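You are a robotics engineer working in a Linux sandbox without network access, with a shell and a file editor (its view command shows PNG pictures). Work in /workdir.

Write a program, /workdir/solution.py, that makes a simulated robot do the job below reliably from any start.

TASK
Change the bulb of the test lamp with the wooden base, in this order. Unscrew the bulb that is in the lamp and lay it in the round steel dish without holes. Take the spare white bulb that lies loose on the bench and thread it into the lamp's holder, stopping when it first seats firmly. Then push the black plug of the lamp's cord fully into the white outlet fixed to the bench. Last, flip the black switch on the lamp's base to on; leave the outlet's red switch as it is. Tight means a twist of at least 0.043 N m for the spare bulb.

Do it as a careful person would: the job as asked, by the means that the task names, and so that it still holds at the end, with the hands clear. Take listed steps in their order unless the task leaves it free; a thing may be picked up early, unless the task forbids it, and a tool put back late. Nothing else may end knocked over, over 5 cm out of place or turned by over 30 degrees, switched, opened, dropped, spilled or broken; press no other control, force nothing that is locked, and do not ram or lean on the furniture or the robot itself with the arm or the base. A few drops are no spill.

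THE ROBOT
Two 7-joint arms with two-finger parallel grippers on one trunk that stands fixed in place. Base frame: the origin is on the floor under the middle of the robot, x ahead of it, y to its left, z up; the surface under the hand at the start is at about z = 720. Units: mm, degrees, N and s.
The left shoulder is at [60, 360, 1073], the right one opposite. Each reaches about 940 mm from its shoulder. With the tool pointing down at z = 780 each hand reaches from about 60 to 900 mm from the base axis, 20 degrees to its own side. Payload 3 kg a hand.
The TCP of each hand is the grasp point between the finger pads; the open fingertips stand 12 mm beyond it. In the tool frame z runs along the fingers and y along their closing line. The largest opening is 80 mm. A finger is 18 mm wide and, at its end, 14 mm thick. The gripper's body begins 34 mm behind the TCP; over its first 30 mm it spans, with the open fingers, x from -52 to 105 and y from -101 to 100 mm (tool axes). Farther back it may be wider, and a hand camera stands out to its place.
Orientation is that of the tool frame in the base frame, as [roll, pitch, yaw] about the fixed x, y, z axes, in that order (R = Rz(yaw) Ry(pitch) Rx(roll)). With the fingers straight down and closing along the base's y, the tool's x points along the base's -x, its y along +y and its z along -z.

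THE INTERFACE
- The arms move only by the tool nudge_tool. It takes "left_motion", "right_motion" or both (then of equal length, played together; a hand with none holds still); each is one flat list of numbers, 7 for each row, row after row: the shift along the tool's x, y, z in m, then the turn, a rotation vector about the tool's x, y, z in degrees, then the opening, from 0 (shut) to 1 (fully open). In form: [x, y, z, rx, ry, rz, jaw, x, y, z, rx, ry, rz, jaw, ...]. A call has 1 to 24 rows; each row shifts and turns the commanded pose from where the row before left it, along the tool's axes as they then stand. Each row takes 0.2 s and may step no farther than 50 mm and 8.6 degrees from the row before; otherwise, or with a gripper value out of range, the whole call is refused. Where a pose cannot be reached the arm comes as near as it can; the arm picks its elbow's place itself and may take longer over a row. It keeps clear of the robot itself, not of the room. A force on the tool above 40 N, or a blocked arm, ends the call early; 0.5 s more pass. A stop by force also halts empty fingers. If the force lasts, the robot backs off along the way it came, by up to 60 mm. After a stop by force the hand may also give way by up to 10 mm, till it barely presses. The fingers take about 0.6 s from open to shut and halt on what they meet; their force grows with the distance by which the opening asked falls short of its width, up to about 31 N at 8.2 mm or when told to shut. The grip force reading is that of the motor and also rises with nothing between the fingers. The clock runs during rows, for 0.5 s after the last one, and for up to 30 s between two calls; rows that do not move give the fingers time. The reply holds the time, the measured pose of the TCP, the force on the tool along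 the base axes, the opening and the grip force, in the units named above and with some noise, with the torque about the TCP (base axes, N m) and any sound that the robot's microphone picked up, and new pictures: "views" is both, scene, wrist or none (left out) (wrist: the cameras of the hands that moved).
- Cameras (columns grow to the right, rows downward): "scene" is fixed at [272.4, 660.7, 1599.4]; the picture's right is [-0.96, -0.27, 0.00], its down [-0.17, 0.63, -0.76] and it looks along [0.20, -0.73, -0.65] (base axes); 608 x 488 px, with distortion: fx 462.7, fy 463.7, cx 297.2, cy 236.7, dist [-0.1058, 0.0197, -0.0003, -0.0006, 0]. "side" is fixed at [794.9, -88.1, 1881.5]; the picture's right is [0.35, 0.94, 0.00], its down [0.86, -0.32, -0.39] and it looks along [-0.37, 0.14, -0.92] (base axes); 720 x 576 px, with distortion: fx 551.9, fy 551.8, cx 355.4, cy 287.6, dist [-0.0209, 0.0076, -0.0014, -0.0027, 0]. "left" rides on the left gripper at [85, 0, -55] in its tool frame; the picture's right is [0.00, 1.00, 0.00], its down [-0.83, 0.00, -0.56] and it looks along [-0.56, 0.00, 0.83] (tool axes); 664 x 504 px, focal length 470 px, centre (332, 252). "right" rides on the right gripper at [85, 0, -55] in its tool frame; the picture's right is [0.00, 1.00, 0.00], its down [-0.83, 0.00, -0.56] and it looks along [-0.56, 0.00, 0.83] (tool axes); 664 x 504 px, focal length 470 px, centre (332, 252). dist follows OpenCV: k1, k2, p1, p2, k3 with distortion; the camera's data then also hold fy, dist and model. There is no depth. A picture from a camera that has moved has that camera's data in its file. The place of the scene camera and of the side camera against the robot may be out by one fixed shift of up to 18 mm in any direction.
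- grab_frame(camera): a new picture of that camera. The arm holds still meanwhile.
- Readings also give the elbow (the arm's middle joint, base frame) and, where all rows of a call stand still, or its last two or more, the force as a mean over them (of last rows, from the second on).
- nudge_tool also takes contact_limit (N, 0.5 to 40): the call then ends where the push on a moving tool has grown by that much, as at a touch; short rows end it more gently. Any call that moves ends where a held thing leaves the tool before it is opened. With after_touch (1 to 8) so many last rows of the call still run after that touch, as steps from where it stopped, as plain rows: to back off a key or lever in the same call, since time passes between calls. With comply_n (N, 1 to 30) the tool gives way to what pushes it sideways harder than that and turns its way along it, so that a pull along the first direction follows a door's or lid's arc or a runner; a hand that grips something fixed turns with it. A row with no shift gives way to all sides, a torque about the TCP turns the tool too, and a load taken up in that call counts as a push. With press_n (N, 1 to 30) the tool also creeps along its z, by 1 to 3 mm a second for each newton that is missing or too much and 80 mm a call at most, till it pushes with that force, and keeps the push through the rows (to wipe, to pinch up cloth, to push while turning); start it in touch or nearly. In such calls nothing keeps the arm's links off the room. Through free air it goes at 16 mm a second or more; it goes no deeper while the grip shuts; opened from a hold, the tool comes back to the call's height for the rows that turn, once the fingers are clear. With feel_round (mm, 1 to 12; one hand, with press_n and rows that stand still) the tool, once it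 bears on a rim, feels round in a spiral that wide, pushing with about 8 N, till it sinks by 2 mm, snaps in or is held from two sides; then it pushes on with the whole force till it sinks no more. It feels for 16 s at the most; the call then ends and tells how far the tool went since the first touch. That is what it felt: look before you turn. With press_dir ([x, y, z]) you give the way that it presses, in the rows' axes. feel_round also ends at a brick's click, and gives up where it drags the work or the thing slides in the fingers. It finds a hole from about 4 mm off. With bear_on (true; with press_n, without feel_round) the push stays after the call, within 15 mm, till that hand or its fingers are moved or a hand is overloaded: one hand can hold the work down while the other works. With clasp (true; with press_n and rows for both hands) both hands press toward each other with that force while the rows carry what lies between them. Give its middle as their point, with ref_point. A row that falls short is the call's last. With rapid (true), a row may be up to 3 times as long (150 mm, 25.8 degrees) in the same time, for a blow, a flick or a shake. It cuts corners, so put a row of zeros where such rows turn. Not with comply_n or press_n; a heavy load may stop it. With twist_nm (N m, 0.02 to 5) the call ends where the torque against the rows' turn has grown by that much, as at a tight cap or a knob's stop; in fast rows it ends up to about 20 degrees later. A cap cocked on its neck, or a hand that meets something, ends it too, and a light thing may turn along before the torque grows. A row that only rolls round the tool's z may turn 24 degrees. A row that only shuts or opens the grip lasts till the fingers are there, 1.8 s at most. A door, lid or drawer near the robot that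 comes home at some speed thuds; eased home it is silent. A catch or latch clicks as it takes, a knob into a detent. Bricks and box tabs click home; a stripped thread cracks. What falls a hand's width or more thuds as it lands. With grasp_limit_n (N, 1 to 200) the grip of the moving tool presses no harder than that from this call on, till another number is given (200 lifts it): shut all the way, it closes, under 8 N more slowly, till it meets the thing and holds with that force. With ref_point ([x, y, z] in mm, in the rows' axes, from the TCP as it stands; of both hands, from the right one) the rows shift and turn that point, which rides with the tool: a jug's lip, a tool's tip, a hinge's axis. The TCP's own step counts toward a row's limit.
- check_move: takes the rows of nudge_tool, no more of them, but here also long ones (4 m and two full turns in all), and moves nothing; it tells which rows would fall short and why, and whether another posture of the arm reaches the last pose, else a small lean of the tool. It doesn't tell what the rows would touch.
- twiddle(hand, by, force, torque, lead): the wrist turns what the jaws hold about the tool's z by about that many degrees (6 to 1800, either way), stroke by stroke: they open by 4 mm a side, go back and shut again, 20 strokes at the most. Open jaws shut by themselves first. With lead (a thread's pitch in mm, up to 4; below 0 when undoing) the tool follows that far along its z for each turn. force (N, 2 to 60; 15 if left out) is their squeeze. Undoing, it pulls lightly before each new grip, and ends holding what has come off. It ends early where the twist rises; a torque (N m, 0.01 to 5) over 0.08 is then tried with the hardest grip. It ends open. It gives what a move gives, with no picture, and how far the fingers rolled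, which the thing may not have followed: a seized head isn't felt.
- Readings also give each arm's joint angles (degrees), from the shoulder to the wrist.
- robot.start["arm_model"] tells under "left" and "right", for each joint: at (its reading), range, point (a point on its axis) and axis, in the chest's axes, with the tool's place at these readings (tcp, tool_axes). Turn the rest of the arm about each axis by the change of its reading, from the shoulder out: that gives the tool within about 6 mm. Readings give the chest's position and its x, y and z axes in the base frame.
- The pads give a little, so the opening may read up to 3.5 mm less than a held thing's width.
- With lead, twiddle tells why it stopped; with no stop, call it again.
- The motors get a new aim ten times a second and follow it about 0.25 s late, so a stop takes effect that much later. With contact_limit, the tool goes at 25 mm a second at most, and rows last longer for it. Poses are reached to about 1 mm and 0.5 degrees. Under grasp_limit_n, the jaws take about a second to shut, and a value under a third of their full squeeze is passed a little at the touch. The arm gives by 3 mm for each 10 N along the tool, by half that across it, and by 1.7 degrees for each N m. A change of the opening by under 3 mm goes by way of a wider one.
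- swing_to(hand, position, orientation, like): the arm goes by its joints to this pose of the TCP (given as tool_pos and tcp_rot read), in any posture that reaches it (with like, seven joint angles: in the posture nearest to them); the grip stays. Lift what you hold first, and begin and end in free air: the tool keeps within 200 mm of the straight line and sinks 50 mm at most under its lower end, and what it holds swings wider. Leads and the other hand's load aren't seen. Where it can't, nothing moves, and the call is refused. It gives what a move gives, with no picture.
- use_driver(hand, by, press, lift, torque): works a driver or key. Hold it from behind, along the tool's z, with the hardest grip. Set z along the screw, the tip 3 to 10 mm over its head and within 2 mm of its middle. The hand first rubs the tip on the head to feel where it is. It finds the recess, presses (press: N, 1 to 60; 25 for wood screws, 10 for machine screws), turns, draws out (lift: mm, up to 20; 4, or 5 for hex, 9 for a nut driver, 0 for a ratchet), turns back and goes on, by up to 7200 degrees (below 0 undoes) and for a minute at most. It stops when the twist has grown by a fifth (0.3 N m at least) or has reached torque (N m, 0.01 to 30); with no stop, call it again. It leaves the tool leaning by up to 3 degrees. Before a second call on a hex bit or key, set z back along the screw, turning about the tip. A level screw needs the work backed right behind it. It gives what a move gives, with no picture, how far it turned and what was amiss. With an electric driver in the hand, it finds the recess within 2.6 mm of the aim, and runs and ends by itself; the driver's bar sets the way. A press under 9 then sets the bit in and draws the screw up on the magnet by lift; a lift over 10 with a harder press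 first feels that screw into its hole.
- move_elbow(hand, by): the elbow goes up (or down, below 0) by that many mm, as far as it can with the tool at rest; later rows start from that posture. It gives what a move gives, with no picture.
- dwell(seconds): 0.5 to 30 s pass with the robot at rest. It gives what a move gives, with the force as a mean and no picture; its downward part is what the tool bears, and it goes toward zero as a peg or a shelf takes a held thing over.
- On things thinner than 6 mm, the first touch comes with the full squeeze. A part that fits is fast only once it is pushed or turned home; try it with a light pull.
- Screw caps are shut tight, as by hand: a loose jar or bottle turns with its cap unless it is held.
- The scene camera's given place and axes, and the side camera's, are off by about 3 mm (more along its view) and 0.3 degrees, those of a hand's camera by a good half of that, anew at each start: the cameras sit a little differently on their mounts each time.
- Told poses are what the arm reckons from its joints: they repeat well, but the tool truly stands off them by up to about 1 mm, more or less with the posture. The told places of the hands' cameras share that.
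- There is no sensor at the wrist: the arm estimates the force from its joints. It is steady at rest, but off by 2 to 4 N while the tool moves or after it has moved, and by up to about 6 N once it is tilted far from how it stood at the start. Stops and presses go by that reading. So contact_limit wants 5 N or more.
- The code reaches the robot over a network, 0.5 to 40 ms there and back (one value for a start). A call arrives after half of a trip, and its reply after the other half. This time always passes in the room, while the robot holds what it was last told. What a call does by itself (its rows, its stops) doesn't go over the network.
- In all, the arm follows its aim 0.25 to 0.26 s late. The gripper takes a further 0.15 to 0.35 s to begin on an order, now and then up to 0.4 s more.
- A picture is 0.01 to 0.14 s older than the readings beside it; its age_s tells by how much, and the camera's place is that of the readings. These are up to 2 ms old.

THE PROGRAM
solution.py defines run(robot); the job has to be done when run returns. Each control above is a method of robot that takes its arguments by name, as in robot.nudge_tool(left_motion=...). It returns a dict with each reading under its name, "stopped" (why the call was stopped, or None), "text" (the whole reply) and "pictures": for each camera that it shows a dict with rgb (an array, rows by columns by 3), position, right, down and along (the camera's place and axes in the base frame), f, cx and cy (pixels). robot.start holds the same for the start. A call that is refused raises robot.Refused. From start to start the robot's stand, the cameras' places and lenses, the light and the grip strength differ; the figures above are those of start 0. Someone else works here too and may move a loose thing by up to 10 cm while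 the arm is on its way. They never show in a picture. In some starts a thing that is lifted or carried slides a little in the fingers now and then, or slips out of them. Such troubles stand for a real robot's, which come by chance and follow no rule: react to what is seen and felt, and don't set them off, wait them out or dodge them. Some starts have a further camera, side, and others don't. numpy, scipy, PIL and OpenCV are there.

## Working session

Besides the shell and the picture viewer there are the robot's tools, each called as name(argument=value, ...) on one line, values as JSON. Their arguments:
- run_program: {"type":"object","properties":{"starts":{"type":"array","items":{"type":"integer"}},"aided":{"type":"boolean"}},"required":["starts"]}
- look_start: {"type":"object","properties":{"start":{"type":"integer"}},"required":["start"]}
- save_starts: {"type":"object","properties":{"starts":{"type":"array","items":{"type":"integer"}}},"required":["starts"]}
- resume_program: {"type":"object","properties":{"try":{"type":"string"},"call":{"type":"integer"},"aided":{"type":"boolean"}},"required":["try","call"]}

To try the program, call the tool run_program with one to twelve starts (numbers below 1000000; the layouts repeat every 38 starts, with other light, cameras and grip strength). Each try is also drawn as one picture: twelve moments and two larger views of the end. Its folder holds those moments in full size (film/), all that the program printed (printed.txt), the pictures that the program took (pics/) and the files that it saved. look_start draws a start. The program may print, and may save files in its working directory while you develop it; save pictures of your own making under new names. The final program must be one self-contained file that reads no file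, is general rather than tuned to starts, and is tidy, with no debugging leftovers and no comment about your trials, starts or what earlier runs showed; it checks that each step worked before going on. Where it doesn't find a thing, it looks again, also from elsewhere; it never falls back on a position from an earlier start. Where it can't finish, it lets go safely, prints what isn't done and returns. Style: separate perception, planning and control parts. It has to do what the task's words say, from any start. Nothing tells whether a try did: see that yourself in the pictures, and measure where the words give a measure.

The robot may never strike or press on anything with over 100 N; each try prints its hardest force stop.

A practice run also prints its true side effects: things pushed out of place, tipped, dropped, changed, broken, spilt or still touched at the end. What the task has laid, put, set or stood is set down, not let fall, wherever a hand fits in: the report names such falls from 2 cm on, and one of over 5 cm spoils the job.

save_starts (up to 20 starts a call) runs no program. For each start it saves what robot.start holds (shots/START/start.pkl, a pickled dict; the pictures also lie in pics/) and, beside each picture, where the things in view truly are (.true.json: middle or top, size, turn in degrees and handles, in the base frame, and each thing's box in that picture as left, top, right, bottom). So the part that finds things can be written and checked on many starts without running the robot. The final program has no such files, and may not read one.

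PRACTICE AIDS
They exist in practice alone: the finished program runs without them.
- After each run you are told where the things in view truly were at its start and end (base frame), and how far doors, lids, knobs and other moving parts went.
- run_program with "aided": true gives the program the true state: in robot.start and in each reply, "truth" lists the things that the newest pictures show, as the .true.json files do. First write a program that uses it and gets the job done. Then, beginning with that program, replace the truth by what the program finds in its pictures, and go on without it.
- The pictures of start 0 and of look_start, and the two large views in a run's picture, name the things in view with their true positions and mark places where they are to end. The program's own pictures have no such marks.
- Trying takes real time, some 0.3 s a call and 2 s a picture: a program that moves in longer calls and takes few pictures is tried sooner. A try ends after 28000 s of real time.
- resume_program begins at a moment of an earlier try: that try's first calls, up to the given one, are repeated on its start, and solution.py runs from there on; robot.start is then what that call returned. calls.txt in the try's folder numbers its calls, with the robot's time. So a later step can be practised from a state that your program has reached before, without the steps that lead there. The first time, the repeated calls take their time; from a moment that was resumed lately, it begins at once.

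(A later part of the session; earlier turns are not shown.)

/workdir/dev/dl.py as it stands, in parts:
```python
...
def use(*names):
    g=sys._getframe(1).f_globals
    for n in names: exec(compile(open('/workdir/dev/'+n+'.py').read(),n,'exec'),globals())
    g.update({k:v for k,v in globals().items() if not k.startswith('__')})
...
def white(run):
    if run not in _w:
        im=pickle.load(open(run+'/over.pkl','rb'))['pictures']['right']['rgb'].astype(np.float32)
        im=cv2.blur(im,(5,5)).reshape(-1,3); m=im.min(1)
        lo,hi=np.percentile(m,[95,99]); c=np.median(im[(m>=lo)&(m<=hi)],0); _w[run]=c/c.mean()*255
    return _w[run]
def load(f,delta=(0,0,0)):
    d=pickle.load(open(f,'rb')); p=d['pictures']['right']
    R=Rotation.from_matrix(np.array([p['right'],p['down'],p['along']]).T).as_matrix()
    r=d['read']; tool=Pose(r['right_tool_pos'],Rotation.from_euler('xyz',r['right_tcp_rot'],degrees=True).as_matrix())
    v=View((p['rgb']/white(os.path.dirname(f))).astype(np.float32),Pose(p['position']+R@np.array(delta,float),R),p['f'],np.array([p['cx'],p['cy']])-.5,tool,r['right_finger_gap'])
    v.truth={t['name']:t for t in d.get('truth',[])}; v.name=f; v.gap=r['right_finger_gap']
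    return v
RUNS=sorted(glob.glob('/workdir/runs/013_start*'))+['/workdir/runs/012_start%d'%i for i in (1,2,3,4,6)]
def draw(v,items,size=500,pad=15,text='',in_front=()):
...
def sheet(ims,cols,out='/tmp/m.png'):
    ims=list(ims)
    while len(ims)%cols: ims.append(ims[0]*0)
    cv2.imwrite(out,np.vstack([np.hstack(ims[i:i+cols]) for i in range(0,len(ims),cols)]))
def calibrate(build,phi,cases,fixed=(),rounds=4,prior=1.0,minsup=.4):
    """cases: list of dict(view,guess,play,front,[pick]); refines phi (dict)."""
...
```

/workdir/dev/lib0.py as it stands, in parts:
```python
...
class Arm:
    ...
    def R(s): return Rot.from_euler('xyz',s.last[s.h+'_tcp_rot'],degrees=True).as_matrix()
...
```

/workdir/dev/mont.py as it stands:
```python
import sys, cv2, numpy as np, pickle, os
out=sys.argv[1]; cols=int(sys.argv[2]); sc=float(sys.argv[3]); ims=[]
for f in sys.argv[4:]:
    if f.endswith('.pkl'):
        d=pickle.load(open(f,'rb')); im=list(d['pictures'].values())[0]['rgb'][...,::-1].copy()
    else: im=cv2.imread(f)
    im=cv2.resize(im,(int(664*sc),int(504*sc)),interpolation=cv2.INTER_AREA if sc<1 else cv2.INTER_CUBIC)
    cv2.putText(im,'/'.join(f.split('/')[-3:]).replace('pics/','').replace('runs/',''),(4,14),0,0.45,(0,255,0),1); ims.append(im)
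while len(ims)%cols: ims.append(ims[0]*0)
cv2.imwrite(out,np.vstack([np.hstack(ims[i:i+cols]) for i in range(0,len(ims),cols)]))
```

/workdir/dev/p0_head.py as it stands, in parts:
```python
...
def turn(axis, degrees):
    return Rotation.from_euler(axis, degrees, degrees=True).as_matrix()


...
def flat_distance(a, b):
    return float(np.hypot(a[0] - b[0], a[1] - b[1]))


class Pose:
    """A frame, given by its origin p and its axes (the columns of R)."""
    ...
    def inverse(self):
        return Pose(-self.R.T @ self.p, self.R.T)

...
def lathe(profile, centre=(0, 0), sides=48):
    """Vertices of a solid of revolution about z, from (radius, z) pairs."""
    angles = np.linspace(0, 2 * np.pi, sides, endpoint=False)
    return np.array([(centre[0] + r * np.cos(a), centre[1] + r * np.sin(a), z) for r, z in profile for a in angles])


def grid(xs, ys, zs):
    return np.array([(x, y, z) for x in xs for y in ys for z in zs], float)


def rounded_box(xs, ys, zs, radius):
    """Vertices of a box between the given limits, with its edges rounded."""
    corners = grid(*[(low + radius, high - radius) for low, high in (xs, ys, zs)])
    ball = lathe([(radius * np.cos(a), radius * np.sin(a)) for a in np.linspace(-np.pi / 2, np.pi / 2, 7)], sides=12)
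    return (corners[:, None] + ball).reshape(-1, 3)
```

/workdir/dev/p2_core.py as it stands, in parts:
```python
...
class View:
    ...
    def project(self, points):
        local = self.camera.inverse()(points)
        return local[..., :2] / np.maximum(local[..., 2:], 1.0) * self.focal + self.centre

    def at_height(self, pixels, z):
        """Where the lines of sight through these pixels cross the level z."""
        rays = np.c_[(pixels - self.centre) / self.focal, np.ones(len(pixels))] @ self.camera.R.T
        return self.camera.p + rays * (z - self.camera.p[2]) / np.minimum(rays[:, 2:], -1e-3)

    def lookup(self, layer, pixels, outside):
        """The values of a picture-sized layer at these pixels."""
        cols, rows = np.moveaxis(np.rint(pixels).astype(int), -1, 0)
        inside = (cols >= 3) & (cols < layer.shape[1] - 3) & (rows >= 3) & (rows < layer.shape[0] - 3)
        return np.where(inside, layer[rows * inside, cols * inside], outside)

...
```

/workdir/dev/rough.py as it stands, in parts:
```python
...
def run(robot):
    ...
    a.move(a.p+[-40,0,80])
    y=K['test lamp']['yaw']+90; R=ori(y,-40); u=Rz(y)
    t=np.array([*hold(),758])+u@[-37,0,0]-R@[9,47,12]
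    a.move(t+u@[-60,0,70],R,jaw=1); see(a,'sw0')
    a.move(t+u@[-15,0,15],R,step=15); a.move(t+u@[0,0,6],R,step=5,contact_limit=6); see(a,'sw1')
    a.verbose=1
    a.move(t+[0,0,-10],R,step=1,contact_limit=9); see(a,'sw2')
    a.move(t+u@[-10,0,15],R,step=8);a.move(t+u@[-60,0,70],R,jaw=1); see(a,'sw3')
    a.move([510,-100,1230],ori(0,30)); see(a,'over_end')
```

View /tmp/m.png

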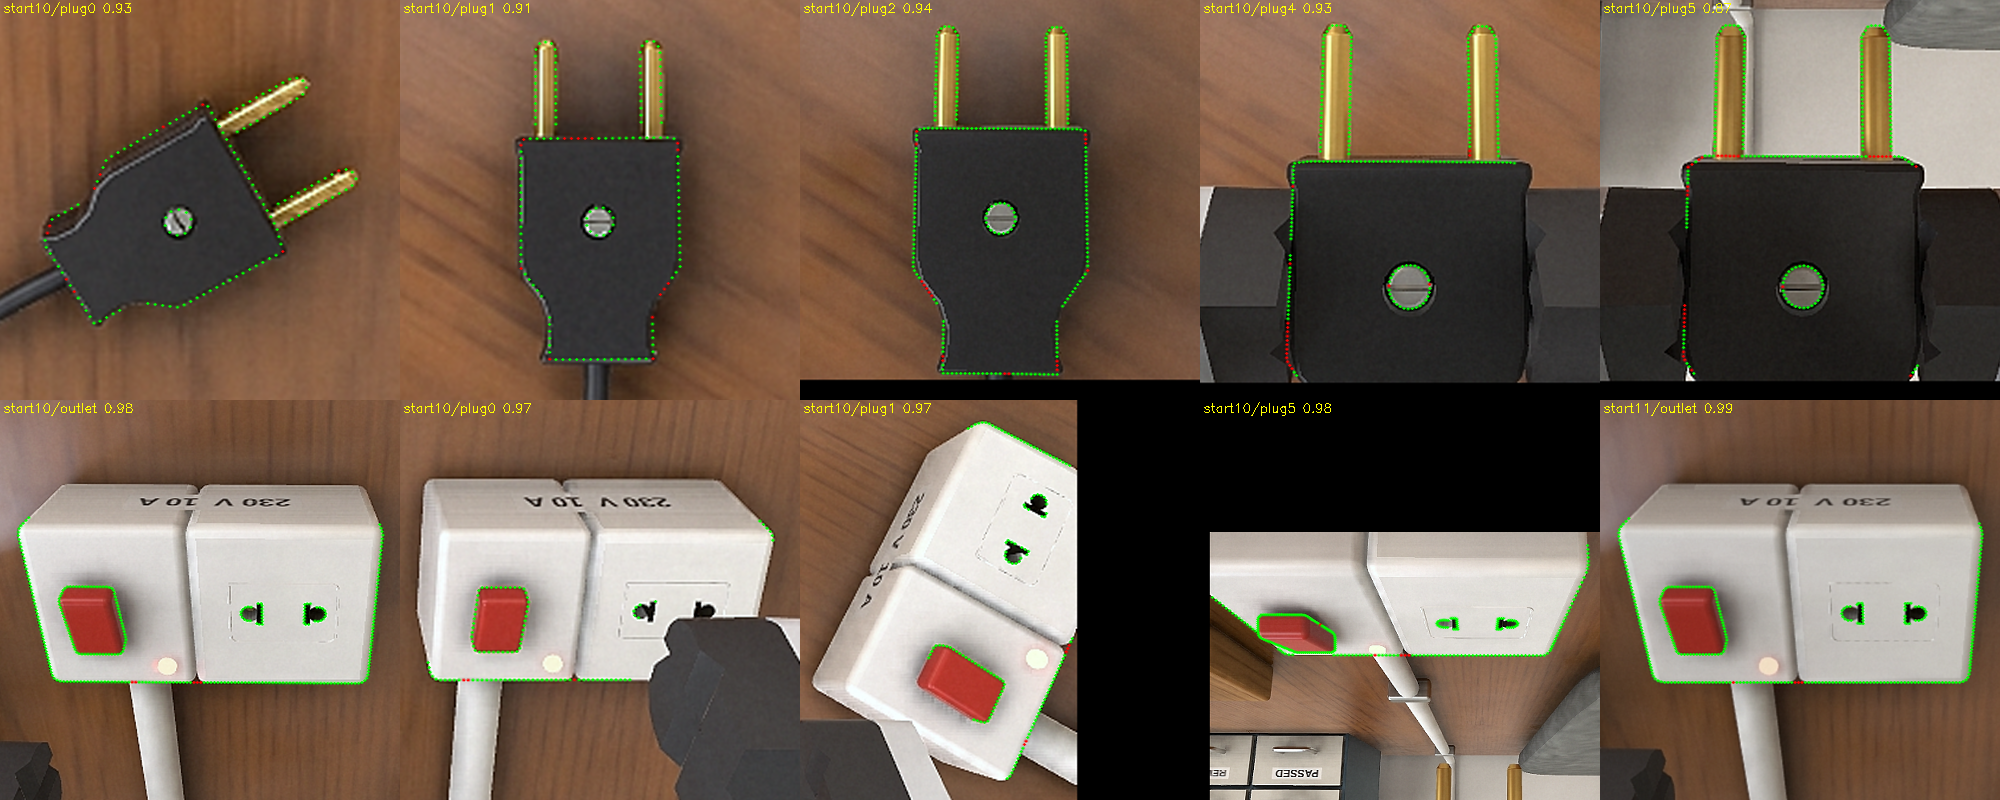

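```bash
cd /workdir/dev && cat > p1_shapes.py <<'E'
# ----------------------------------------------------------------------------------------------------------------------
# Shapes
# ----------------------------------------------------------------------------------------------------------------------

@dataclass
class Part:
    """A convex piece of one tone. A shape is a list of parts, in which the later ones cover the earlier ones."""
    tone: str
    vertices: np.ndarray
    shaded_below: float = -np.inf


# Lamp: origin on the bench under the holder's axis, the switch towards -x.
HOLDER_RIM = 62.0
LAMP = [
    Part("yellow", rounded_box((-60, 50), (-50, 50), (0, 24), 3), shaded_below=18),
    Part("white", lathe([(28, 24.2), (28, 31)])),
    Part("white", rounded_box((-57, -29), (-14, 14), (24, 31), 2)),
    Part("black", Pose((-43, 0, 32), turn("y", -12))(rounded_box((-10.8, 10.8), (-6.8, 6.8), (-0.2, 6.3), 1.5))),
    Part("white", lathe([(20, 31), (20, HOLDER_RIM - 1), (19, HOLDER_RIM)])),
    Part("hollow", lathe([(14.6, HOLDER_RIM)])),
]

# Bulb: origin in the middle of the globe, the foot towards -z.
BULB_FOOT = np.array([0.0, 0.0, -69.5])
BULB = [
    Part("steel", lathe([(12.9, -63), (12.9, -48)])),
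    Part("white", lathe([(13.17, -47.85), (15.92, -32.65)])),
    Part("white", lathe([(15.92, -32.65), (27, -14.15), (30, 0), (27, 14), (16.25, 25.8), (0, 30)])),
]

# Plug: origin between the roots of the pins, which point along x; z is square to the flat sides.
PIN_TIPS = np.array([17.0, 0.0, 0.0])
PINS = [Part("yellow", Pose((0, y, 0), turn("y", 90))(lathe([(1.85, 0), (1.85, 15.6), (0.95, 17)], sides=24)))
        for y in (-9.5, 9.5)]
PLUG_BODY = [
    Part("black", grid((-36.3, -28), (-8.7, 8.7), (-7.5, 7.5))),
    Part("black", np.vstack([grid((-21.5, -0.3), (-13.6, 13.6), (-7.5, 7.5)), grid([-28], (-8.7, 8.7), (-7.5, 7.5))])),
]
PLUG_SCREW = [Part("white", lathe([(2.35, 6.8)], (-14, 0), sides=24))]

# Outlet: origin on the bench under the middle between the holes, the red switch towards -y.
OUTLET_FACE = 36.0
OUTLET = [
    Part("white", rounded_box((-26, 26), (-70, 26), (0, OUTLET_FACE), 3.1)),
    Part("red", Pose((0, -51.9, 37), turn("y", 12))(rounded_box((-10.7, 10.7), (-6.8, 6.8), (-0.7, 5.8), 1.5))),
    *[Part("hollow", lathe([(2.35, OUTLET_FACE)], (0, side * 9.5), sides=24)) for side in (-1, 1)],
    *[Part("hollow", grid((-3.4, 3.4), (side * 5.9, side * 7.4), [OUTLET_FACE])) for side in (-1, 1)],
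]


E
cat > t_rel.py <<'E'
from dl import *
use('p0_head','p1_shapes','p2_core')
np.set_printoptions(precision=2,suppress=True,linewidth=200)
def lamp_truth(v):
    t=v.truth['test lamp']; R=turn('z',t['yaw']+90); return Pose(np.array([*t['centre'][:2],720])+R@[5,0,0],R)
E=[];F=[]
for r in RUNS:
    v=load(r+'/hold0.pkl'); b,s=fit([v],BULB,Pose(v.tool.p-[0,0,1]),(5,5,5,4,4,.01),20); held=v.tool.inverse()@b
    out=[]
    for n in ['hold0','hold1','hold2_0']:
        v=load(f'{r}/{n}.pkl'); b,s=fit([v],BULB if n=='hold0' else BULB[1:],v.tool@held,(3,3,3,3,3,.01),7)
        l,s2=fit([v],LAMP,lamp_truth(v),(5,5,5,.02,.02,3),14,[b(p.vertices) for p in BULB])
        out.append((v.tool.inverse()(b(BULB_FOOT)),l([0,0,62]),s,s2))
    v3=load(r+'/hold3_0.pkl'); foot=v3.tool(out[-1][0])
    print(r[-7:],'foot',out[0][0],out[1][0]-out[0][0],out[2][0]-out[0][0],'rim',out[1][1]-out[0][1],out[2][1]-out[0][1],'%.2f %.2f'%(s,s2),'END',foot-out[-1][1],'tilt %.1f'%b.tilt)
for r in RUNS:
    if not os.path.exists(r+'/plug9.pkl'): continue
    o=Pose(np.array(load(r+'/outlet.pkl').truth['outlet switch']['centre'])+[-1,52,-39]); v8=load(r+'/plug8.pkl'); row=[]
    for n in['plug5','plug6']:
        v=load(f'{r}/{n}.pkl'); R=np.array([[0,0,-1],[0,-1,0],[-1,0,0]]).T
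        g=Pose(np.array(v.truth['black lamp plug']['centre'])+R@[10,0,0],R)
        p,s=fit([v],PINS+PLUG_BODY+PLUG_SCREW,g,(5,5,5,1,5,.3),20)
        q,s=fit([v],PINS+PLUG_SCREW,p,(3,3,3,1,3,.3),3,[p(grid((-8,-.5),(-14,14),(-7,7)))])
        oo,s2=fit([v],OUTLET,o,(5,5,5,.2,.2,.3),20)
        row.append(np.r_[[*((v8.tool@v.tool.inverse()@x)([5,0,0])-oo([0,0,31])) for x in [p]][0] if 0 else [],(v8.tool@v.tool.inverse()@p)(PIN_TIPS)-oo([0,0,19]),(v8.tool@v.tool.inverse()@q)(PIN_TIPS)-oo([0,0,19]),p.tilt-90,q.tilt-90,s,s2])
    print(r[-7:],row[0],row[1][:6]); F.append(np.ravel(row))
print(np.mean(F,0));print(np.std(F,0))
E
sed -i 's|\[\*((v8.tool.*if 0 else \[\],||' t_rel.py && python3 t_rel.py
```

```text
start10 foot [ 2.07 -0.88 68.23] [0.07 0.24 0.17] [ 0.09 -0.14  0.4 ] rim [-0.06 -0.25 -0.16] [ 0.27 -0.55 -0.07] 1.00 1.00 END [ 1.65 -0.53 -0.6 ] tilt 0.8
start11 foot [-0.74  0.37 71.62] [-0.18  0.14 -0.05] [-0.51 -0.3   0.14] rim [0.32 0.41 0.13] [ 0.52  0.3  -0.06] 1.00 1.00 END [ -0.13  -0.17 -14.42] tilt 0.7
start12 foot [-1.17 -0.76 72.97] [ 0.22 -0.36 -0.27] [-0.05  0.15 -0.11] rim [-0.01 -0.15  0.33] [0.06 0.16 0.18] 1.00 1.00 END [ -0.58   0.88 -13.78] tilt 0.7
start13 foot [ 1.36  0.97 71.71] [ 0.65  0.02 -0.1 ] [ 0.67 -0.25 -0.01] rim [-0.06 -0.35 -0.23] [-0.07 -0.39 -0.05] 1.00 1.00 END [ 1.25  1.14 -0.24] tilt 0.6
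start14 foot [ 1.56 -0.04 73.  ] [-0.58  0.22 -0.45] [-0.42  0.03 -0.28] rim [0.09 0.17 0.35] [-0.13  0.06  0.58] 1.00 1.00 END [  0.08   0.06 -14.84] tilt 0.3
start15 foot [-1.37  1.49 72.15] [-0.08  0.04  0.03] [0.02 0.01 0.09] rim [-0.01 -0.09 -0.13] [-0.18 -0.21  0.05] 0.98 1.00 END [ -0.44   0.82 -14.53] tilt 0.8
start16 foot [ 3.61  0.96 68.93] [-0.38  0.28 -0.04] [-0.39 -0.3  -0.13] rim [ 0.28 -0.18  0.73] [ 0.34 -0.64  0.32] 1.00 1.00 END [-0.55  0.57 -0.37] tilt 0.5
start17 foot [ 0.01 -1.93 71.92] [-0.41 -0.13 -0.38] [-0.23  0.16 -0.21] rim [ 0.01 -0.01  0.35] [-0.2   0.    0.21] 1.00 1.00 END [ -0.01  -0.35 -14.62] tilt 0.5
_start5 foot [ 0.15 -2.31 74.38] [0.8  0.15 0.1 ] [ 0.44 -0.25  0.35] rim [-0.21 -0.49 -0.48] [-0.17 -0.4  -0.4 ] 0.99 1.00 END [  0.22  -0.92 -14.26] tilt 0.8
_start7 foot [ 1.42  1.81 68.99] [ 0.01 -0.26  0.16] [-0.23 -0.03  0.47] rim [-0.3  -0.46  0.42] [-0.56 -0.55 -0.65] 1.00 1.00 END [ -0.17   1.11 -14.29] tilt 0.4
_start8 foot [ 1.12  0.24 73.96] [ 0.23 -0.24 -0.27] [-0.16  0.03  0.12] rim [-0.   -0.61  0.08] [-0.11 -0.3  -0.07] 0.98 1.00 END [ -0.15   1.2  -14.52] tilt 0.3
_start9 foot [-2.12  1.67 72.84] [ 0.23 -0.45  0.1 ] [-0.29 -0.35 -0.17] rim [ 0.1 -0.3  0.2] [0.32 0.06 0.19] 0.98 1.00 END [ 1.53  0.45 -0.32] tilt 0.6
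_start1 foot [-0.87 -0.46 70.47] [-0.09  0.02 -0.11] [ 0.03 -0.05 -0.02] rim [-0.13  0.21  0.24] [ 0.03 -0.01  0.09] 0.99 1.00 END [ 0.65 -0.04 -0.28] tilt 0.0
_start2 foot [-1.08 -0.86 72.68] [ 0.05 -0.   -0.11] [-0.19 -0.37 -0.13] rim [ 0.26 -0.03  0.11] [ 0.31 -0.07  0.17] 1.00 1.00 END [ 0.02 -0.35 -0.67] tilt 1.0
_start3 foot [ 0.2  -1.85 70.6 ] [-0.3  -0.2  -0.37] [ 0.02 -0.1  -0.18] rim [ 0.15 -0.04  0.15] [ 0.23 -0.18 -0.08] 0.98 1.00 END [ -0.22  -0.15 -14.11] tilt 0.7
_start4 foot [-0.38 -4.79 72.5 ] [0.11 0.05 0.17] [-0.16 -0.34 -0.04] rim [-0.08 -0.12  0.1 ] [ 0.13 -0.16  0.48] 1.00 1.00 END [ 1.9  -0.95 -0.6 ] tilt 2.0
_start6 foot [-1.41 -1.32 75.73] [ 0.   -0.17 -0.24] [ 0.14  0.01 -0.26] rim [ 0.22 -0.36  0.23] [ 0.1  -0.3   0.13] 0.99 1.00 END [  0.89  -0.36 -14.06] tilt 0.1
start10 [0.59 0.16 0.79 0.31 0.14 0.79 2.3  0.55 0.99 0.98] [ 0.41  0.6   0.64 -0.14  0.58  0.5 ]
start12 [ 0.29  0.4   1.25  0.54  0.41  1.29  0.04 -0.79  0.99  0.98] [-0.79  0.46  1.17 -0.71  0.48  1.2 ]
start13 [ 0.12  0.55  2.54  0.3   0.55  2.58 -1.66 -2.02  0.99  0.98] [-0.11  0.57  2.47 -0.03  0.58  2.49]
start14 [ 0.76  0.51  1.48  0.63  0.49  1.47  0.7  -0.63  0.98  0.97] [-2.44 -0.35  1.89 -2.42 -0.35  1.91]
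start15 [-0.35  0.33  4.04  0.04  0.31  4.09 -2.23 -1.71  0.99  0.98] [-2.06  0.61  4.17 -1.84  0.59  4.2 ]
start16 [-0.45  0.38  0.95 -0.03  0.38  1.02 -1.49 -1.19  0.99  0.98] [ 0.58  0.75  1.57 -0.14  0.74  1.43]
start17 [ 0.34  0.61  4.16  0.64  0.61  4.25 -1.35 -0.26  0.99  0.98] [0.19 0.55 4.49 0.27 0.56 4.54]
_start5 [ 1.01  0.7   1.46  0.84  0.7   1.45  0.87 -0.39  0.99  0.97] [0.87 0.65 1.68 0.53 0.66 1.61]
_start7 [ 0.11 -0.04  1.49 -0.04 -0.05  1.48  2.36  0.85  0.99  0.98] [0.62 0.32 1.58 0.08 0.31 1.43]
_start8 [1.09 1.21 3.73 0.79 1.21 3.66 1.63 0.31 0.99 0.97] [0.89 0.93 3.67 0.5  0.93 3.59]
_start9 [ 0.26  0.48  2.31 -0.26  0.48  2.26  2.41  0.28  0.97  0.99] [-0.93  0.81  2.13 -0.59  0.8   2.19]
_start1 [-0.34  1.01  4.36  0.12  1.01  4.45 -1.95 -0.84  0.99  0.98] [-2.78  0.07  4.94 -2.47  0.07  4.98]
_start2 [-0.28  0.96  3.81  0.16  0.96  3.87 -1.76 -1.69  0.99  0.98] [-0.63  1.03  3.72 -0.27  1.03  3.79]
_start3 [ 0.11  0.57  1.8   0.2   0.55  1.89 -1.93 -3.72  0.98  0.98] [-0.4   0.52  1.96 -0.17  0.49  2.01]
_start4 [1.1  0.75 3.77 0.7  0.76 3.68 2.69 1.84 1.   0.98] [-0.04  0.84  3.65  0.5   0.78  3.73]
_start6 [ 0.47  0.54  1.48  0.34  0.55  1.47  0.84 -0.34  0.98  0.98] [-1.36  0.58  2.02 -1.51  0.59  2.  ]
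[ 0.3   0.57  2.46  0.33  0.57  2.48  0.09 -0.61  0.99  0.98 -0.5   0.56  2.61 -0.53  0.55  2.6  -0.26 -1.51  0.99  0.87]
[0.5  0.31 1.25 0.32 0.31 1.26 1.78 1.27 0.01 0.01 1.13 0.32 1.26 0.97 0.32 1.3  1.86 0.98 0.01 0.07]
```

```bash
cd /workdir/dev && cat > t_col.py <<'E'
from dl import *
use('p0_head','p1_shapes','p2_core')
np.set_printoptions(precision=2,suppress=True,linewidth=200)
S={}
for r in RUNS:
    v=load(r+'/over.pkl'); dy=v.truth['test lamp']['centre'][1]+130; im=cv2.GaussianBlur(v.image,(0,0),1); med=np.median(im.mean(2))
    pts=dict(wood=grid((650,665,680),(-170,-160,-100,-90),[744]),rocker=grid((653,657,661),(-132,-128),[757]),housing=grid((650,657,664),(-141,-119),[751]),plug=grid([541,537],[-67,-72],[735]),
      bench=grid((300,400,480,560),(-150,0,60),[720]),glare=grid((300,400,580),(-350,-320),[720]),globe=grid((320,340,360),(-70,-50,-30),[790]),dish=grid((450,480,510),(160,190,220),[734]),outlet=grid((602,638),(0,35,65),[756]),red=grid((617,623),(-4,0),[762]))
    for k,P in pts.items():
        u=np.rint(v.project(P+[0,dy,0])).astype(int); c=im[u[:,1],u[:,0]]; R,G,B=c.T
        f=np.c_[c.mean(1)/med,(c.max(1)-c.min(1))/c.max(1),(G-B)/R,(G-B)/np.maximum(R-B,.02),(R-G)/R,(G-B)/med]
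        S.setdefault(k,[]).append(f)
    print(r[-7:],white(r).round(),'%.2f'%med,end='; ')
print('\nlum sat (G-B)/R hue (R-G)/R (G-B)/med')
for k,f in S.items():
    f=np.concatenate(f); print(k.ljust(8),*np.percentile(f,[3,50,97],axis=0).T)
E
python3 t_col.py; cd ..; python3 dev/mont.py /tmp/m.png 3 1 shots/0/pics/000_{left,side,right}.png
```

```text
start10 [263. 253. 249.] 0.46; start11 [263. 253. 249.] 0.35; start12 [263. 256. 246.] 0.39; start13 [249. 253. 263.] 0.38; start14 [261. 251. 253.] 0.42; start15 [261. 258. 245.] 0.38; start16 [254. 253. 257.] 0.36; start17 [257. 252. 256.] 0.43; _start5 [260. 252. 253.] 0.39; _start7 [262. 253. 250.] 0.42; _start8 [257. 258. 249.] 0.46; _start9 [263. 255. 247.] 0.34; _start1 [266. 255. 244.] 0.44; _start2 [255. 253. 258.] 0.34; _start3 [274. 255. 236.] 0.38; _start4 [248. 251. 266.] 0.42; _start6 [260. 259. 246.] 0.43; 
lum sat (G-B)/R hue (R-G)/R (G-B)/med
wood     [0.84 1.15 1.38] [0.49 0.54 0.61] [0.26 0.28 0.31] [0.48 0.51 0.55] [0.22 0.26 0.31] [0.35 0.44 0.52]
rocker   [0.52 0.57 0.64] [0.01 0.03 0.09] [-0.08 -0.03  0.  ] [-0.94 -0.35  0.03] [-0.02  0.    0.02] [-0.05 -0.02  0.  ]
housing  [1.11 1.56 2.  ] [0.01 0.03 0.2 ] [-0.06  0.    0.09] [-1.79  0.01  0.54] [-0.01  0.01  0.11] [-0.09  0.    0.14]
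plug     [0.45 0.48 0.99] [0.01 0.03 0.08] [-0.08 -0.03  0.01] [-0.74 -0.23  0.24] [-0.02  0.01  0.03] [-0.04 -0.01  0.01]
bench    [0.89 1.04 1.21] [0.36 0.44 0.54] [0.11 0.16 0.22] [0.31 0.37 0.41] [0.24 0.28 0.33] [0.16 0.23 0.29]
glare    [1.02 1.18 1.4 ] [0.23 0.43 0.49] [0.04 0.16 0.19] [0.15 0.36 0.4 ] [0.19 0.27 0.31] [0.06 0.23 0.3 ]
globe    [1.33 2.09 2.55] [0.   0.05 0.21] [-0.06 -0.    0.08] [-2.75 -0.08  0.69] [-0.04  0.    0.14] [-0.14 -0.    0.12]
dish     [1.44 1.64 1.91] [0.01 0.04 0.09] [-0.03  0.02  0.06] [-1.01  0.5   0.67] [0.01 0.02 0.04] [-0.05  0.03  0.08]
outlet   [1.82 2.07 2.2 ] [0.   0.02 0.05] [-0.05  0.01  0.03] [-1.95  0.35  0.75] [-0.    0.01  0.03] [-0.1   0.02  0.06]
red      [0.81 0.84 0.9 ] [0.61 0.73 0.75] [0.03 0.05 0.06] [0.04 0.07 0.08] [0.57 0.69 0.7 ] [0.05 0.08 0.1 ]
```

View /tmp/m.png

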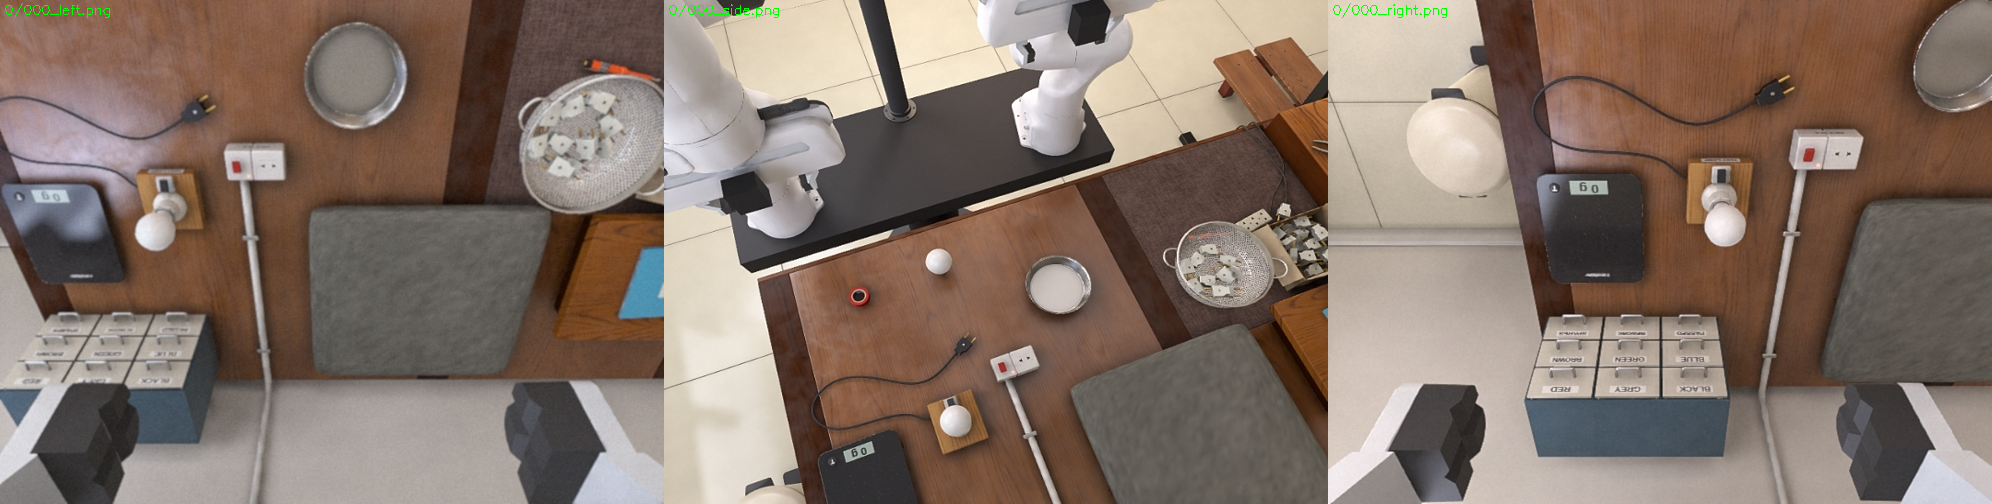

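```bash
cd /workdir && grep -rh -i -E "fall short|would|reach" runs/00*/printed.txt runs/01[01]*/printed.txt | cut -c1-400 | sort | uniq | head -8; grep -rh "check_move" runs/*/calls.txt | head -3 | cut -c1-200; python3 -c "
import pickle;d=pickle.load(open('runs/013_start9/hold3_0.pkl','rb'));print(d['read']['stopped']);print(d['read'][\"right joints allow a turn about the tool's z of\"])
d=pickle.load(open('shots/0/start.pkl','rb'));print(d.keys(),d['arm_model']['right'])"
```

```text
move err [-13.2 -10.1  -1.6] 4.1 right t 11.4 p [646.1, 29.9, 825.1] r [179.3, -31.1, -177.0] F [0.2, -0.1, 1.7] T [0.14, -0.29, -0.19] gap 80.0 0.0 q [26.4, 76.6, 9.5, 29.3, 5.6, 101.7, 27.9] stop None ['right hand out of reach, approached as far as the arm can: row 6 (row 6: the arm is stretched; short by 17.0 mm and 4.0 degrees)', "right joints allow a turn about the tool's z of: [90.0, -240.0]
stopped in row 5 (right hand): the force on the tool changed by as much as was asked; the commanded pose now lies on the row's line, as far along as the tool got
[170.0, -210.0]
dict_keys(['stopped', 'text', 'clock', 'left_tool_pos', 'left_tcp_rot', 'left_ft_force', 'left_torque', 'left_finger_gap', 'left_grip_force', 'left_joint angles', 'left_elbow', 'right_tool_pos', 'right_tcp_rot', 'right_ft_force', 'right_torque', 'right_finger_gap', 'right_grip_force', 'right_joint angles', 'right_elbow', 'chest position', 'chest axes', 'pictures', 'arm_model']) {'at': [8.94, -22.73, 7.64, 97.52, 3.11, 105.07, 16.8], 'range': [[-164.0, 164.0], [-99.0, 99.0], [-164.0, 164.0], [6.0, 174.0], [-164.0, 164.0], [-33.0, 179.0], [-209.0, 119.0]], 'point': [[60.0, -360.0, 0.0], [60.0, -360.0, 0.0], [-60.6, -379.0, 291.5], [12.2, -356.4, 323.1], [345.6, -251.3, 502.1], [345.6, -251.3, 502.1], [429.7, -225.8, 394.9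]], 'axis': [[0.0, 0.0, 1.0], [-0.1554, 0.9878, 0.0], [-0.3817, -0.0601, 0.9223], [-0.2751, 0.96, -0.0513], [0.9248, 0.2789, 0.2589], [-0.289, 0.9573, 0.0011], [-0.0015, 0.0007, -1.0]], 'slides': [False, False, False, False, False, False, False], 'tcp': [429.6, -225.7, 294.9], 'tool_axes': [[-1.0, 0.0001, 0.0015], [0.0001, 1.0, 0.0007], [-0.0015, 0.0007, -1.0]]}
```

```bash
cd /workdir/dev && python3 - <<'E'
s=open('p1_shapes.py').read().rstrip('\n')+'''

# Dish: origin on the bench under its middle.
DISH_FLOOR, DISH_RIM, DISH_RADIUS = 14.0, 42.0, 69.0
DISH = [Part("steel", lathe([(DISH_RADIUS, DISH_RIM)]))]


def spots(radii, z, sides=10):
    return lathe([(r, z) for r in radii], sides=sides)


@dataclass
class Kind:
    """How a thing looks as it rests on a level surface, for finding it without a guess.

    The patches name a colour and points of the thing that show it; the first patch is a single point.
    """
    parts: list
    rest: Pose
    patches: list
    is_round: bool = False


LAMP_KIND = Kind(LAMP[:5], Pose(), [
    ("black", [(-43, 0, 37)]),
    ("black", grid((-48, -38), (-3, 3), [37])),
    ("pale", grid((-52, -43, -34), (-11, 11), [31])),
    ("yellow", grid((-50, -25, 0, 20, 40), (-41, -33, 33, 41), [24])),
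    ("not yellow", grid((-50, -25, 0, 20, 40), (-64, 64), [24])),
])
OUTLET_KIND = Kind(OUTLET, Pose(), [
    ("red", [(0, -52, 42)]),
    ("red", grid((-6, 6), (-55, -49), [42])),
    ("white", grid((-19, 19), (-62, -40, -15, 0, 18), [OUTLET_FACE])),
    ("not white", grid((-15, 15), (-90, 46), [OUTLET_FACE])),
])
DISH_KIND = Kind(DISH, Pose(), [
    ("pale", [(0, 0, DISH_RIM)]),
    ("smooth", spots((15, 30), DISH_FLOOR)),
    ("pale", spots((15, 30), DISH_FLOOR)),
    ("grey", spots((56, 64), DISH_RIM, 16)),
    ("not grey", spots((74, 80), DISH_RIM, 16)),
], is_round=True)
STANDING_BULB = Kind(BULB[1:], Pose(-BULB_FOOT), [
    ("white", [(0, 0, 0)]),
    ("white", spots((14, 26), 0)),
    ("not white", spots([38], 0, 16)),
], is_round=True)
LYING_BULB = Kind(BULB[1:], Pose((0, 0, 28.5), turn("y", 76)), [
    ("white", [(0, 0, 0)]),
    ("white", grid([0], (-25, 0, 25), (-8, 8))),
    ("white", grid([0], (-9, 9), (-36, -43))),
    ("not white", [(0, -36, 0), (0, 36, 0), (0, -26, 26), (0, 26, 26), (0, 0, 37), (0, -24, -40), (0, 24, -40)]),
])
PLUG_KIND = Kind(PINS + PLUG_BODY, Pose((0, 0, 7.5)), [
    ("black", [(-22, 0, 7)]),
    ("black", np.vstack([grid((-4, -11, -18), (-9, 9), [7]), grid([-32], (-4, 4), [7])])),
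    ("not black", np.vstack([grid((-5, -20, -33), (-21, 21), [7]), grid([7], (-10, 0, 10), [7])])),
    ("near yellow", grid((5, 9, 13), (-9.5, 9.5), [0])),
])


'''
open('p1_shapes.py','w').write(s)
E
cat > p3_find.py <<'E'
def ramp(values, low, high):
    return np.clip((values - low) / (high - low), 0, 1)


def colour_layers(view):
    """For each colour name, how well each pixel fits it, from 0 to 1."""
    image = cv2.GaussianBlur(view.image, (0, 0), 1.0) + 0.01
    red, green, blue = cv2.split(image)
    light = image.mean(axis=2)
    light /= np.median(light)
    grey = ramp(1 - image.min(axis=2) / image.max(axis=2), 0.28, 0.15)
    hue = (green - blue) / np.maximum(red - blue, 0.02)
    grain = cv2.blur(np.abs(light - cv2.blur(light, (7, 7))), (7, 7)) / light
    layers = {
        "grey": grey,
        "pale": grey * ramp(light, 0.85, 1.15),
        "white": grey * ramp(light, 1.1, 1.5),
        "black": grey * ramp(light, 0.95, 0.7),
        "yellow": ramp((green - blue) / red, 0.18, 0.24) * ramp(hue, 0.42, 0.48),
        "red": ramp((red - green) / red, 0.42, 0.55),
        "smooth": ramp(grain, 0.04, 0.015),
    }
    layers["near yellow"] = cv2.dilate(layers["yellow"], np.ones((5, 5), np.uint8))
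    layers.update({"not " + name: 1 - layer for name, layer in list(layers.items())})
    return layers


def search(view, kind, level=BENCH_Z):
    """All things of a kind that rest on that level in the picture, as (quality, pose), the best first."""
    layers = colour_layers(view)
    colour, anchor = kind.patches[0]
    anchor = kind.rest(anchor[0])
    stride = max(2, round(2.5 * view.focal / (view.camera.p[2] - level)))
    seeds = np.argwhere(((layers[colour] > 0.5) & (view.blind == 0))[::stride, ::stride])[:, ::-1] * stride
    places = view.at_height(seeds, level + anchor[2])
    candidates = []
    for heading in [0] if kind.is_round else range(0, 360, 10):
        R = turn("z", heading)
        origins, scores = places - R @ anchor, np.ones(len(places))
        for colour, points in kind.patches[1:]:
            pixels = view.project(origins[:, None] + kind.rest(points) @ R.T)
            scores = scores * view.lookup(layers[colour], pixels, 0.3).mean(axis=1)
            origins, scores = origins[scores > 0.2], scores[scores > 0.2]
        candidates += [(scores[i], Pose(origins[i], R) @ kind.rest) for i in np.argsort(-scores)[:600]]
    candidates.sort(key=lambda candidate: -candidate[0])
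    found = []
    for _ in range(5):
        if not candidates:
            break
        score, guess = candidates[0]
        candidates = [c for c in candidates if flat_distance(c[1].p, guess.p) > 35]
        pose, support = fit([view], kind.parts, guess, (6, 6, 1, 0.1, 0.1, 0.01 if kind.is_round else 10), 3 * stride)
        if support > 0.55:
            found.append((support * np.sqrt(score), pose))
    return sorted(found, key=lambda hit: -hit[0])


E
cat > t_find.py <<'E'
from dl import *
use('p0_head','p1_shapes','p2_core','p3_find')
import time
np.set_printoptions(precision=1,suppress=True,linewidth=200)
K=dict(lamp=(LAMP_KIND,(700,-130)),out=(OUTLET_KIND,(620,50)),dish=(DISH_KIND,(480,190)),up=(STANDING_BULB,(340,-50)),ly=(LYING_BULB,(0,0)),plug=(PLUG_KIND,(530,-50.3)))
for n in sys.argv[1:]:
  print(n)
  for k,(kind,xy) in K.items():
    good=[];bad=[];t=time.time()
    for r in RUNS:
        v=load(f'{r}/{n}.pkl'); dy=load(r+'/over.pkl').truth['test lamp']['centre'][1]+130
        for q,p in search(v,kind):
            e=p.p[:2]-xy-[0,dy]
            if np.hypot(*e)<20: good.append([q*100,*e,p.p[2],p.heading])
            else: bad.append((round(float(q),2),*[int(x) for x in p.p[:2]-[0,dy]]))
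    g=np.array(good) if good else np.zeros((1,5)); print('  ',k,len(good),'minq %.0f'%g[:,0].min(),g.mean(0),g.std(0),'bad',len(bad),sorted(bad)[::-1][:3],'%.2fs'%((time.time()-t)/17))
E
python3 t_find.py over plug0
```

```text
over
   lamp 17 minq 63 [ 69.8   0.1  -0.4 720.1  -0. ] [6.  1.7 1.5 0.4 0.2] bad 0 [] 0.16s
   out 17 minq 97 [ 99.3   0.1  -0.5 720.2  -0. ] [1.1 1.8 1.7 0.4 0.1] bad 0 [] 0.15s
   dish 0 minq 0 [0. 0. 0. 0. 0.] [0. 0. 0. 0. 0.] bad 0 [] 0.12s
   up 17 minq 100 [100.    0.7  -0.3 789.7  -0. ] [0.  1.4 1.6 0.3 0. ] bad 9 [(0.56, 723, -134), (0.56, 723, -142), (0.55, 726, -142)] 0.10s
   ly 0 minq 0 [0. 0. 0. 0. 0.] [0. 0. 0. 0. 0.] bad 15 [(0.61, 620, 47), (0.6, 619, 44), (0.6, 331, -55)] 0.62s
   plug 17 minq 84 [ 90.6   0.6  -0.1 727.5 120.7] [3.6 1.6 1.6 0.  0.6] bad 1 [(0.4, 660, -150)] 0.15s
plug0
   lamp 17 minq 65 [ 76.1   3.3  -0.3 719.6  -4.2] [4.1 4.6 1.9 1.2 4.6] bad 0 [] 0.11s
   out 22 minq 66 [ 87.6  -0.2  -0.8 719.7  -0. ] [8.8 1.1 1.1 1.5 0.1] bad 0 [] 0.19s
   dish 0 minq 0 [0. 0. 0. 0. 0.] [0. 0. 0. 0. 0.] bad 0 [] 0.09s
   up 0 minq 0 [0. 0. 0. 0. 0.] [0. 0. 0. 0. 0.] bad 0 [] 0.11s
   ly 0 minq 0 [0. 0. 0. 0. 0.] [0. 0. 0. 0. 0.] bad 0 [] 0.36s
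   plug 17 minq 79 [ 84.1   0.3  -0.9 727.4 119.7] [2.9 1.2 1.2 0.4 0.2] bad 0 [] 0.12s
```

```bash
cd /workdir/dev && cat > c_dish.py <<'E'
from dl import *
use('p0_head','p1_shapes','p2_core','p3_find')
def build(r=69,z=42):
    return [Part('white',lathe([(r,z)]))]
cs=[]
N=['over','dish3']
for r in RUNS:
    dy=load(r+'/over.pkl').truth['test lamp']['centre'][1]+130
    for n in N:
        cs.append(dict(view=load(f'{r}/{n}.pkl'),guess=Pose((480,190+dy,720)),play=(5,5,.5,.1,.1,.01),reach=14))
phi=calibrate(build,dict(r=69,z=42),cs,rounds=4,prior=3,minsup=.1,fixed=('z',))
ims=[draw(c['view'],[(build(**phi),c['pose'])],text='%.2f'%c['sup'],size=400) for c in cs[:4]]
v=cs[0]['view']; L=colour_layers(v)
for c,p in DISH_KIND.patches: print(c,v.lookup(L[c],v.project(cs[0]['guess'](p)),0).round(1))
for n in ['over_end','sw0','sw3','regrasp']:
    ims.append(cv2.resize((load(f'{RUNS[0]}/{n}.pkl'.replace('start10','start13')).image[...,::-1].clip(0,1)*255).astype(np.uint8),(400,400)))
sheet(ims,4)
E
python3 c_dish.py
```

```text
0 sup 0.72 min 0.36 res 0.676 step 5.12
1 sup 0.89 min 0.58 res 0.494 step 1.03
2 sup 0.99 min 0.95 res 0.262 step 0.07
3 sup 0.99 min 0.95 res 0.268 step 0.00
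{'r': 75.08, 'z': 42.0}
pale [1.]
smooth [1. 1. 1. 1. 1. 1. 1. 1. 1. 1. 1. 1. 1. 1. 1. 1. 1. 1. 1. 1.]
pale [1. 1. 1. 1. 1. 1. 1. 1. 1. 1. 1. 1. 1. 1. 1. 1. 1. 1. 1. 1.]
grey [1.  1.  1.  1.  1.  1.  1.  1.  1.  1.  1.  1.  1.  1.  1.  1.  0.  0.4
 1.  1.  1.  1.  1.  0.9 1.  1.  1.  1.  1.  1.  1.  1. ]
not grey [0.  0.  0.  0.  0.  0.  0.  0.2 0.4 1.  1.  1.  0.4 0.  0.3 0.  1.  1.
 1.  1.  1.  1.  1.  1.  1.  1.  1.  1.  1.  1.  1.  1. ]
```

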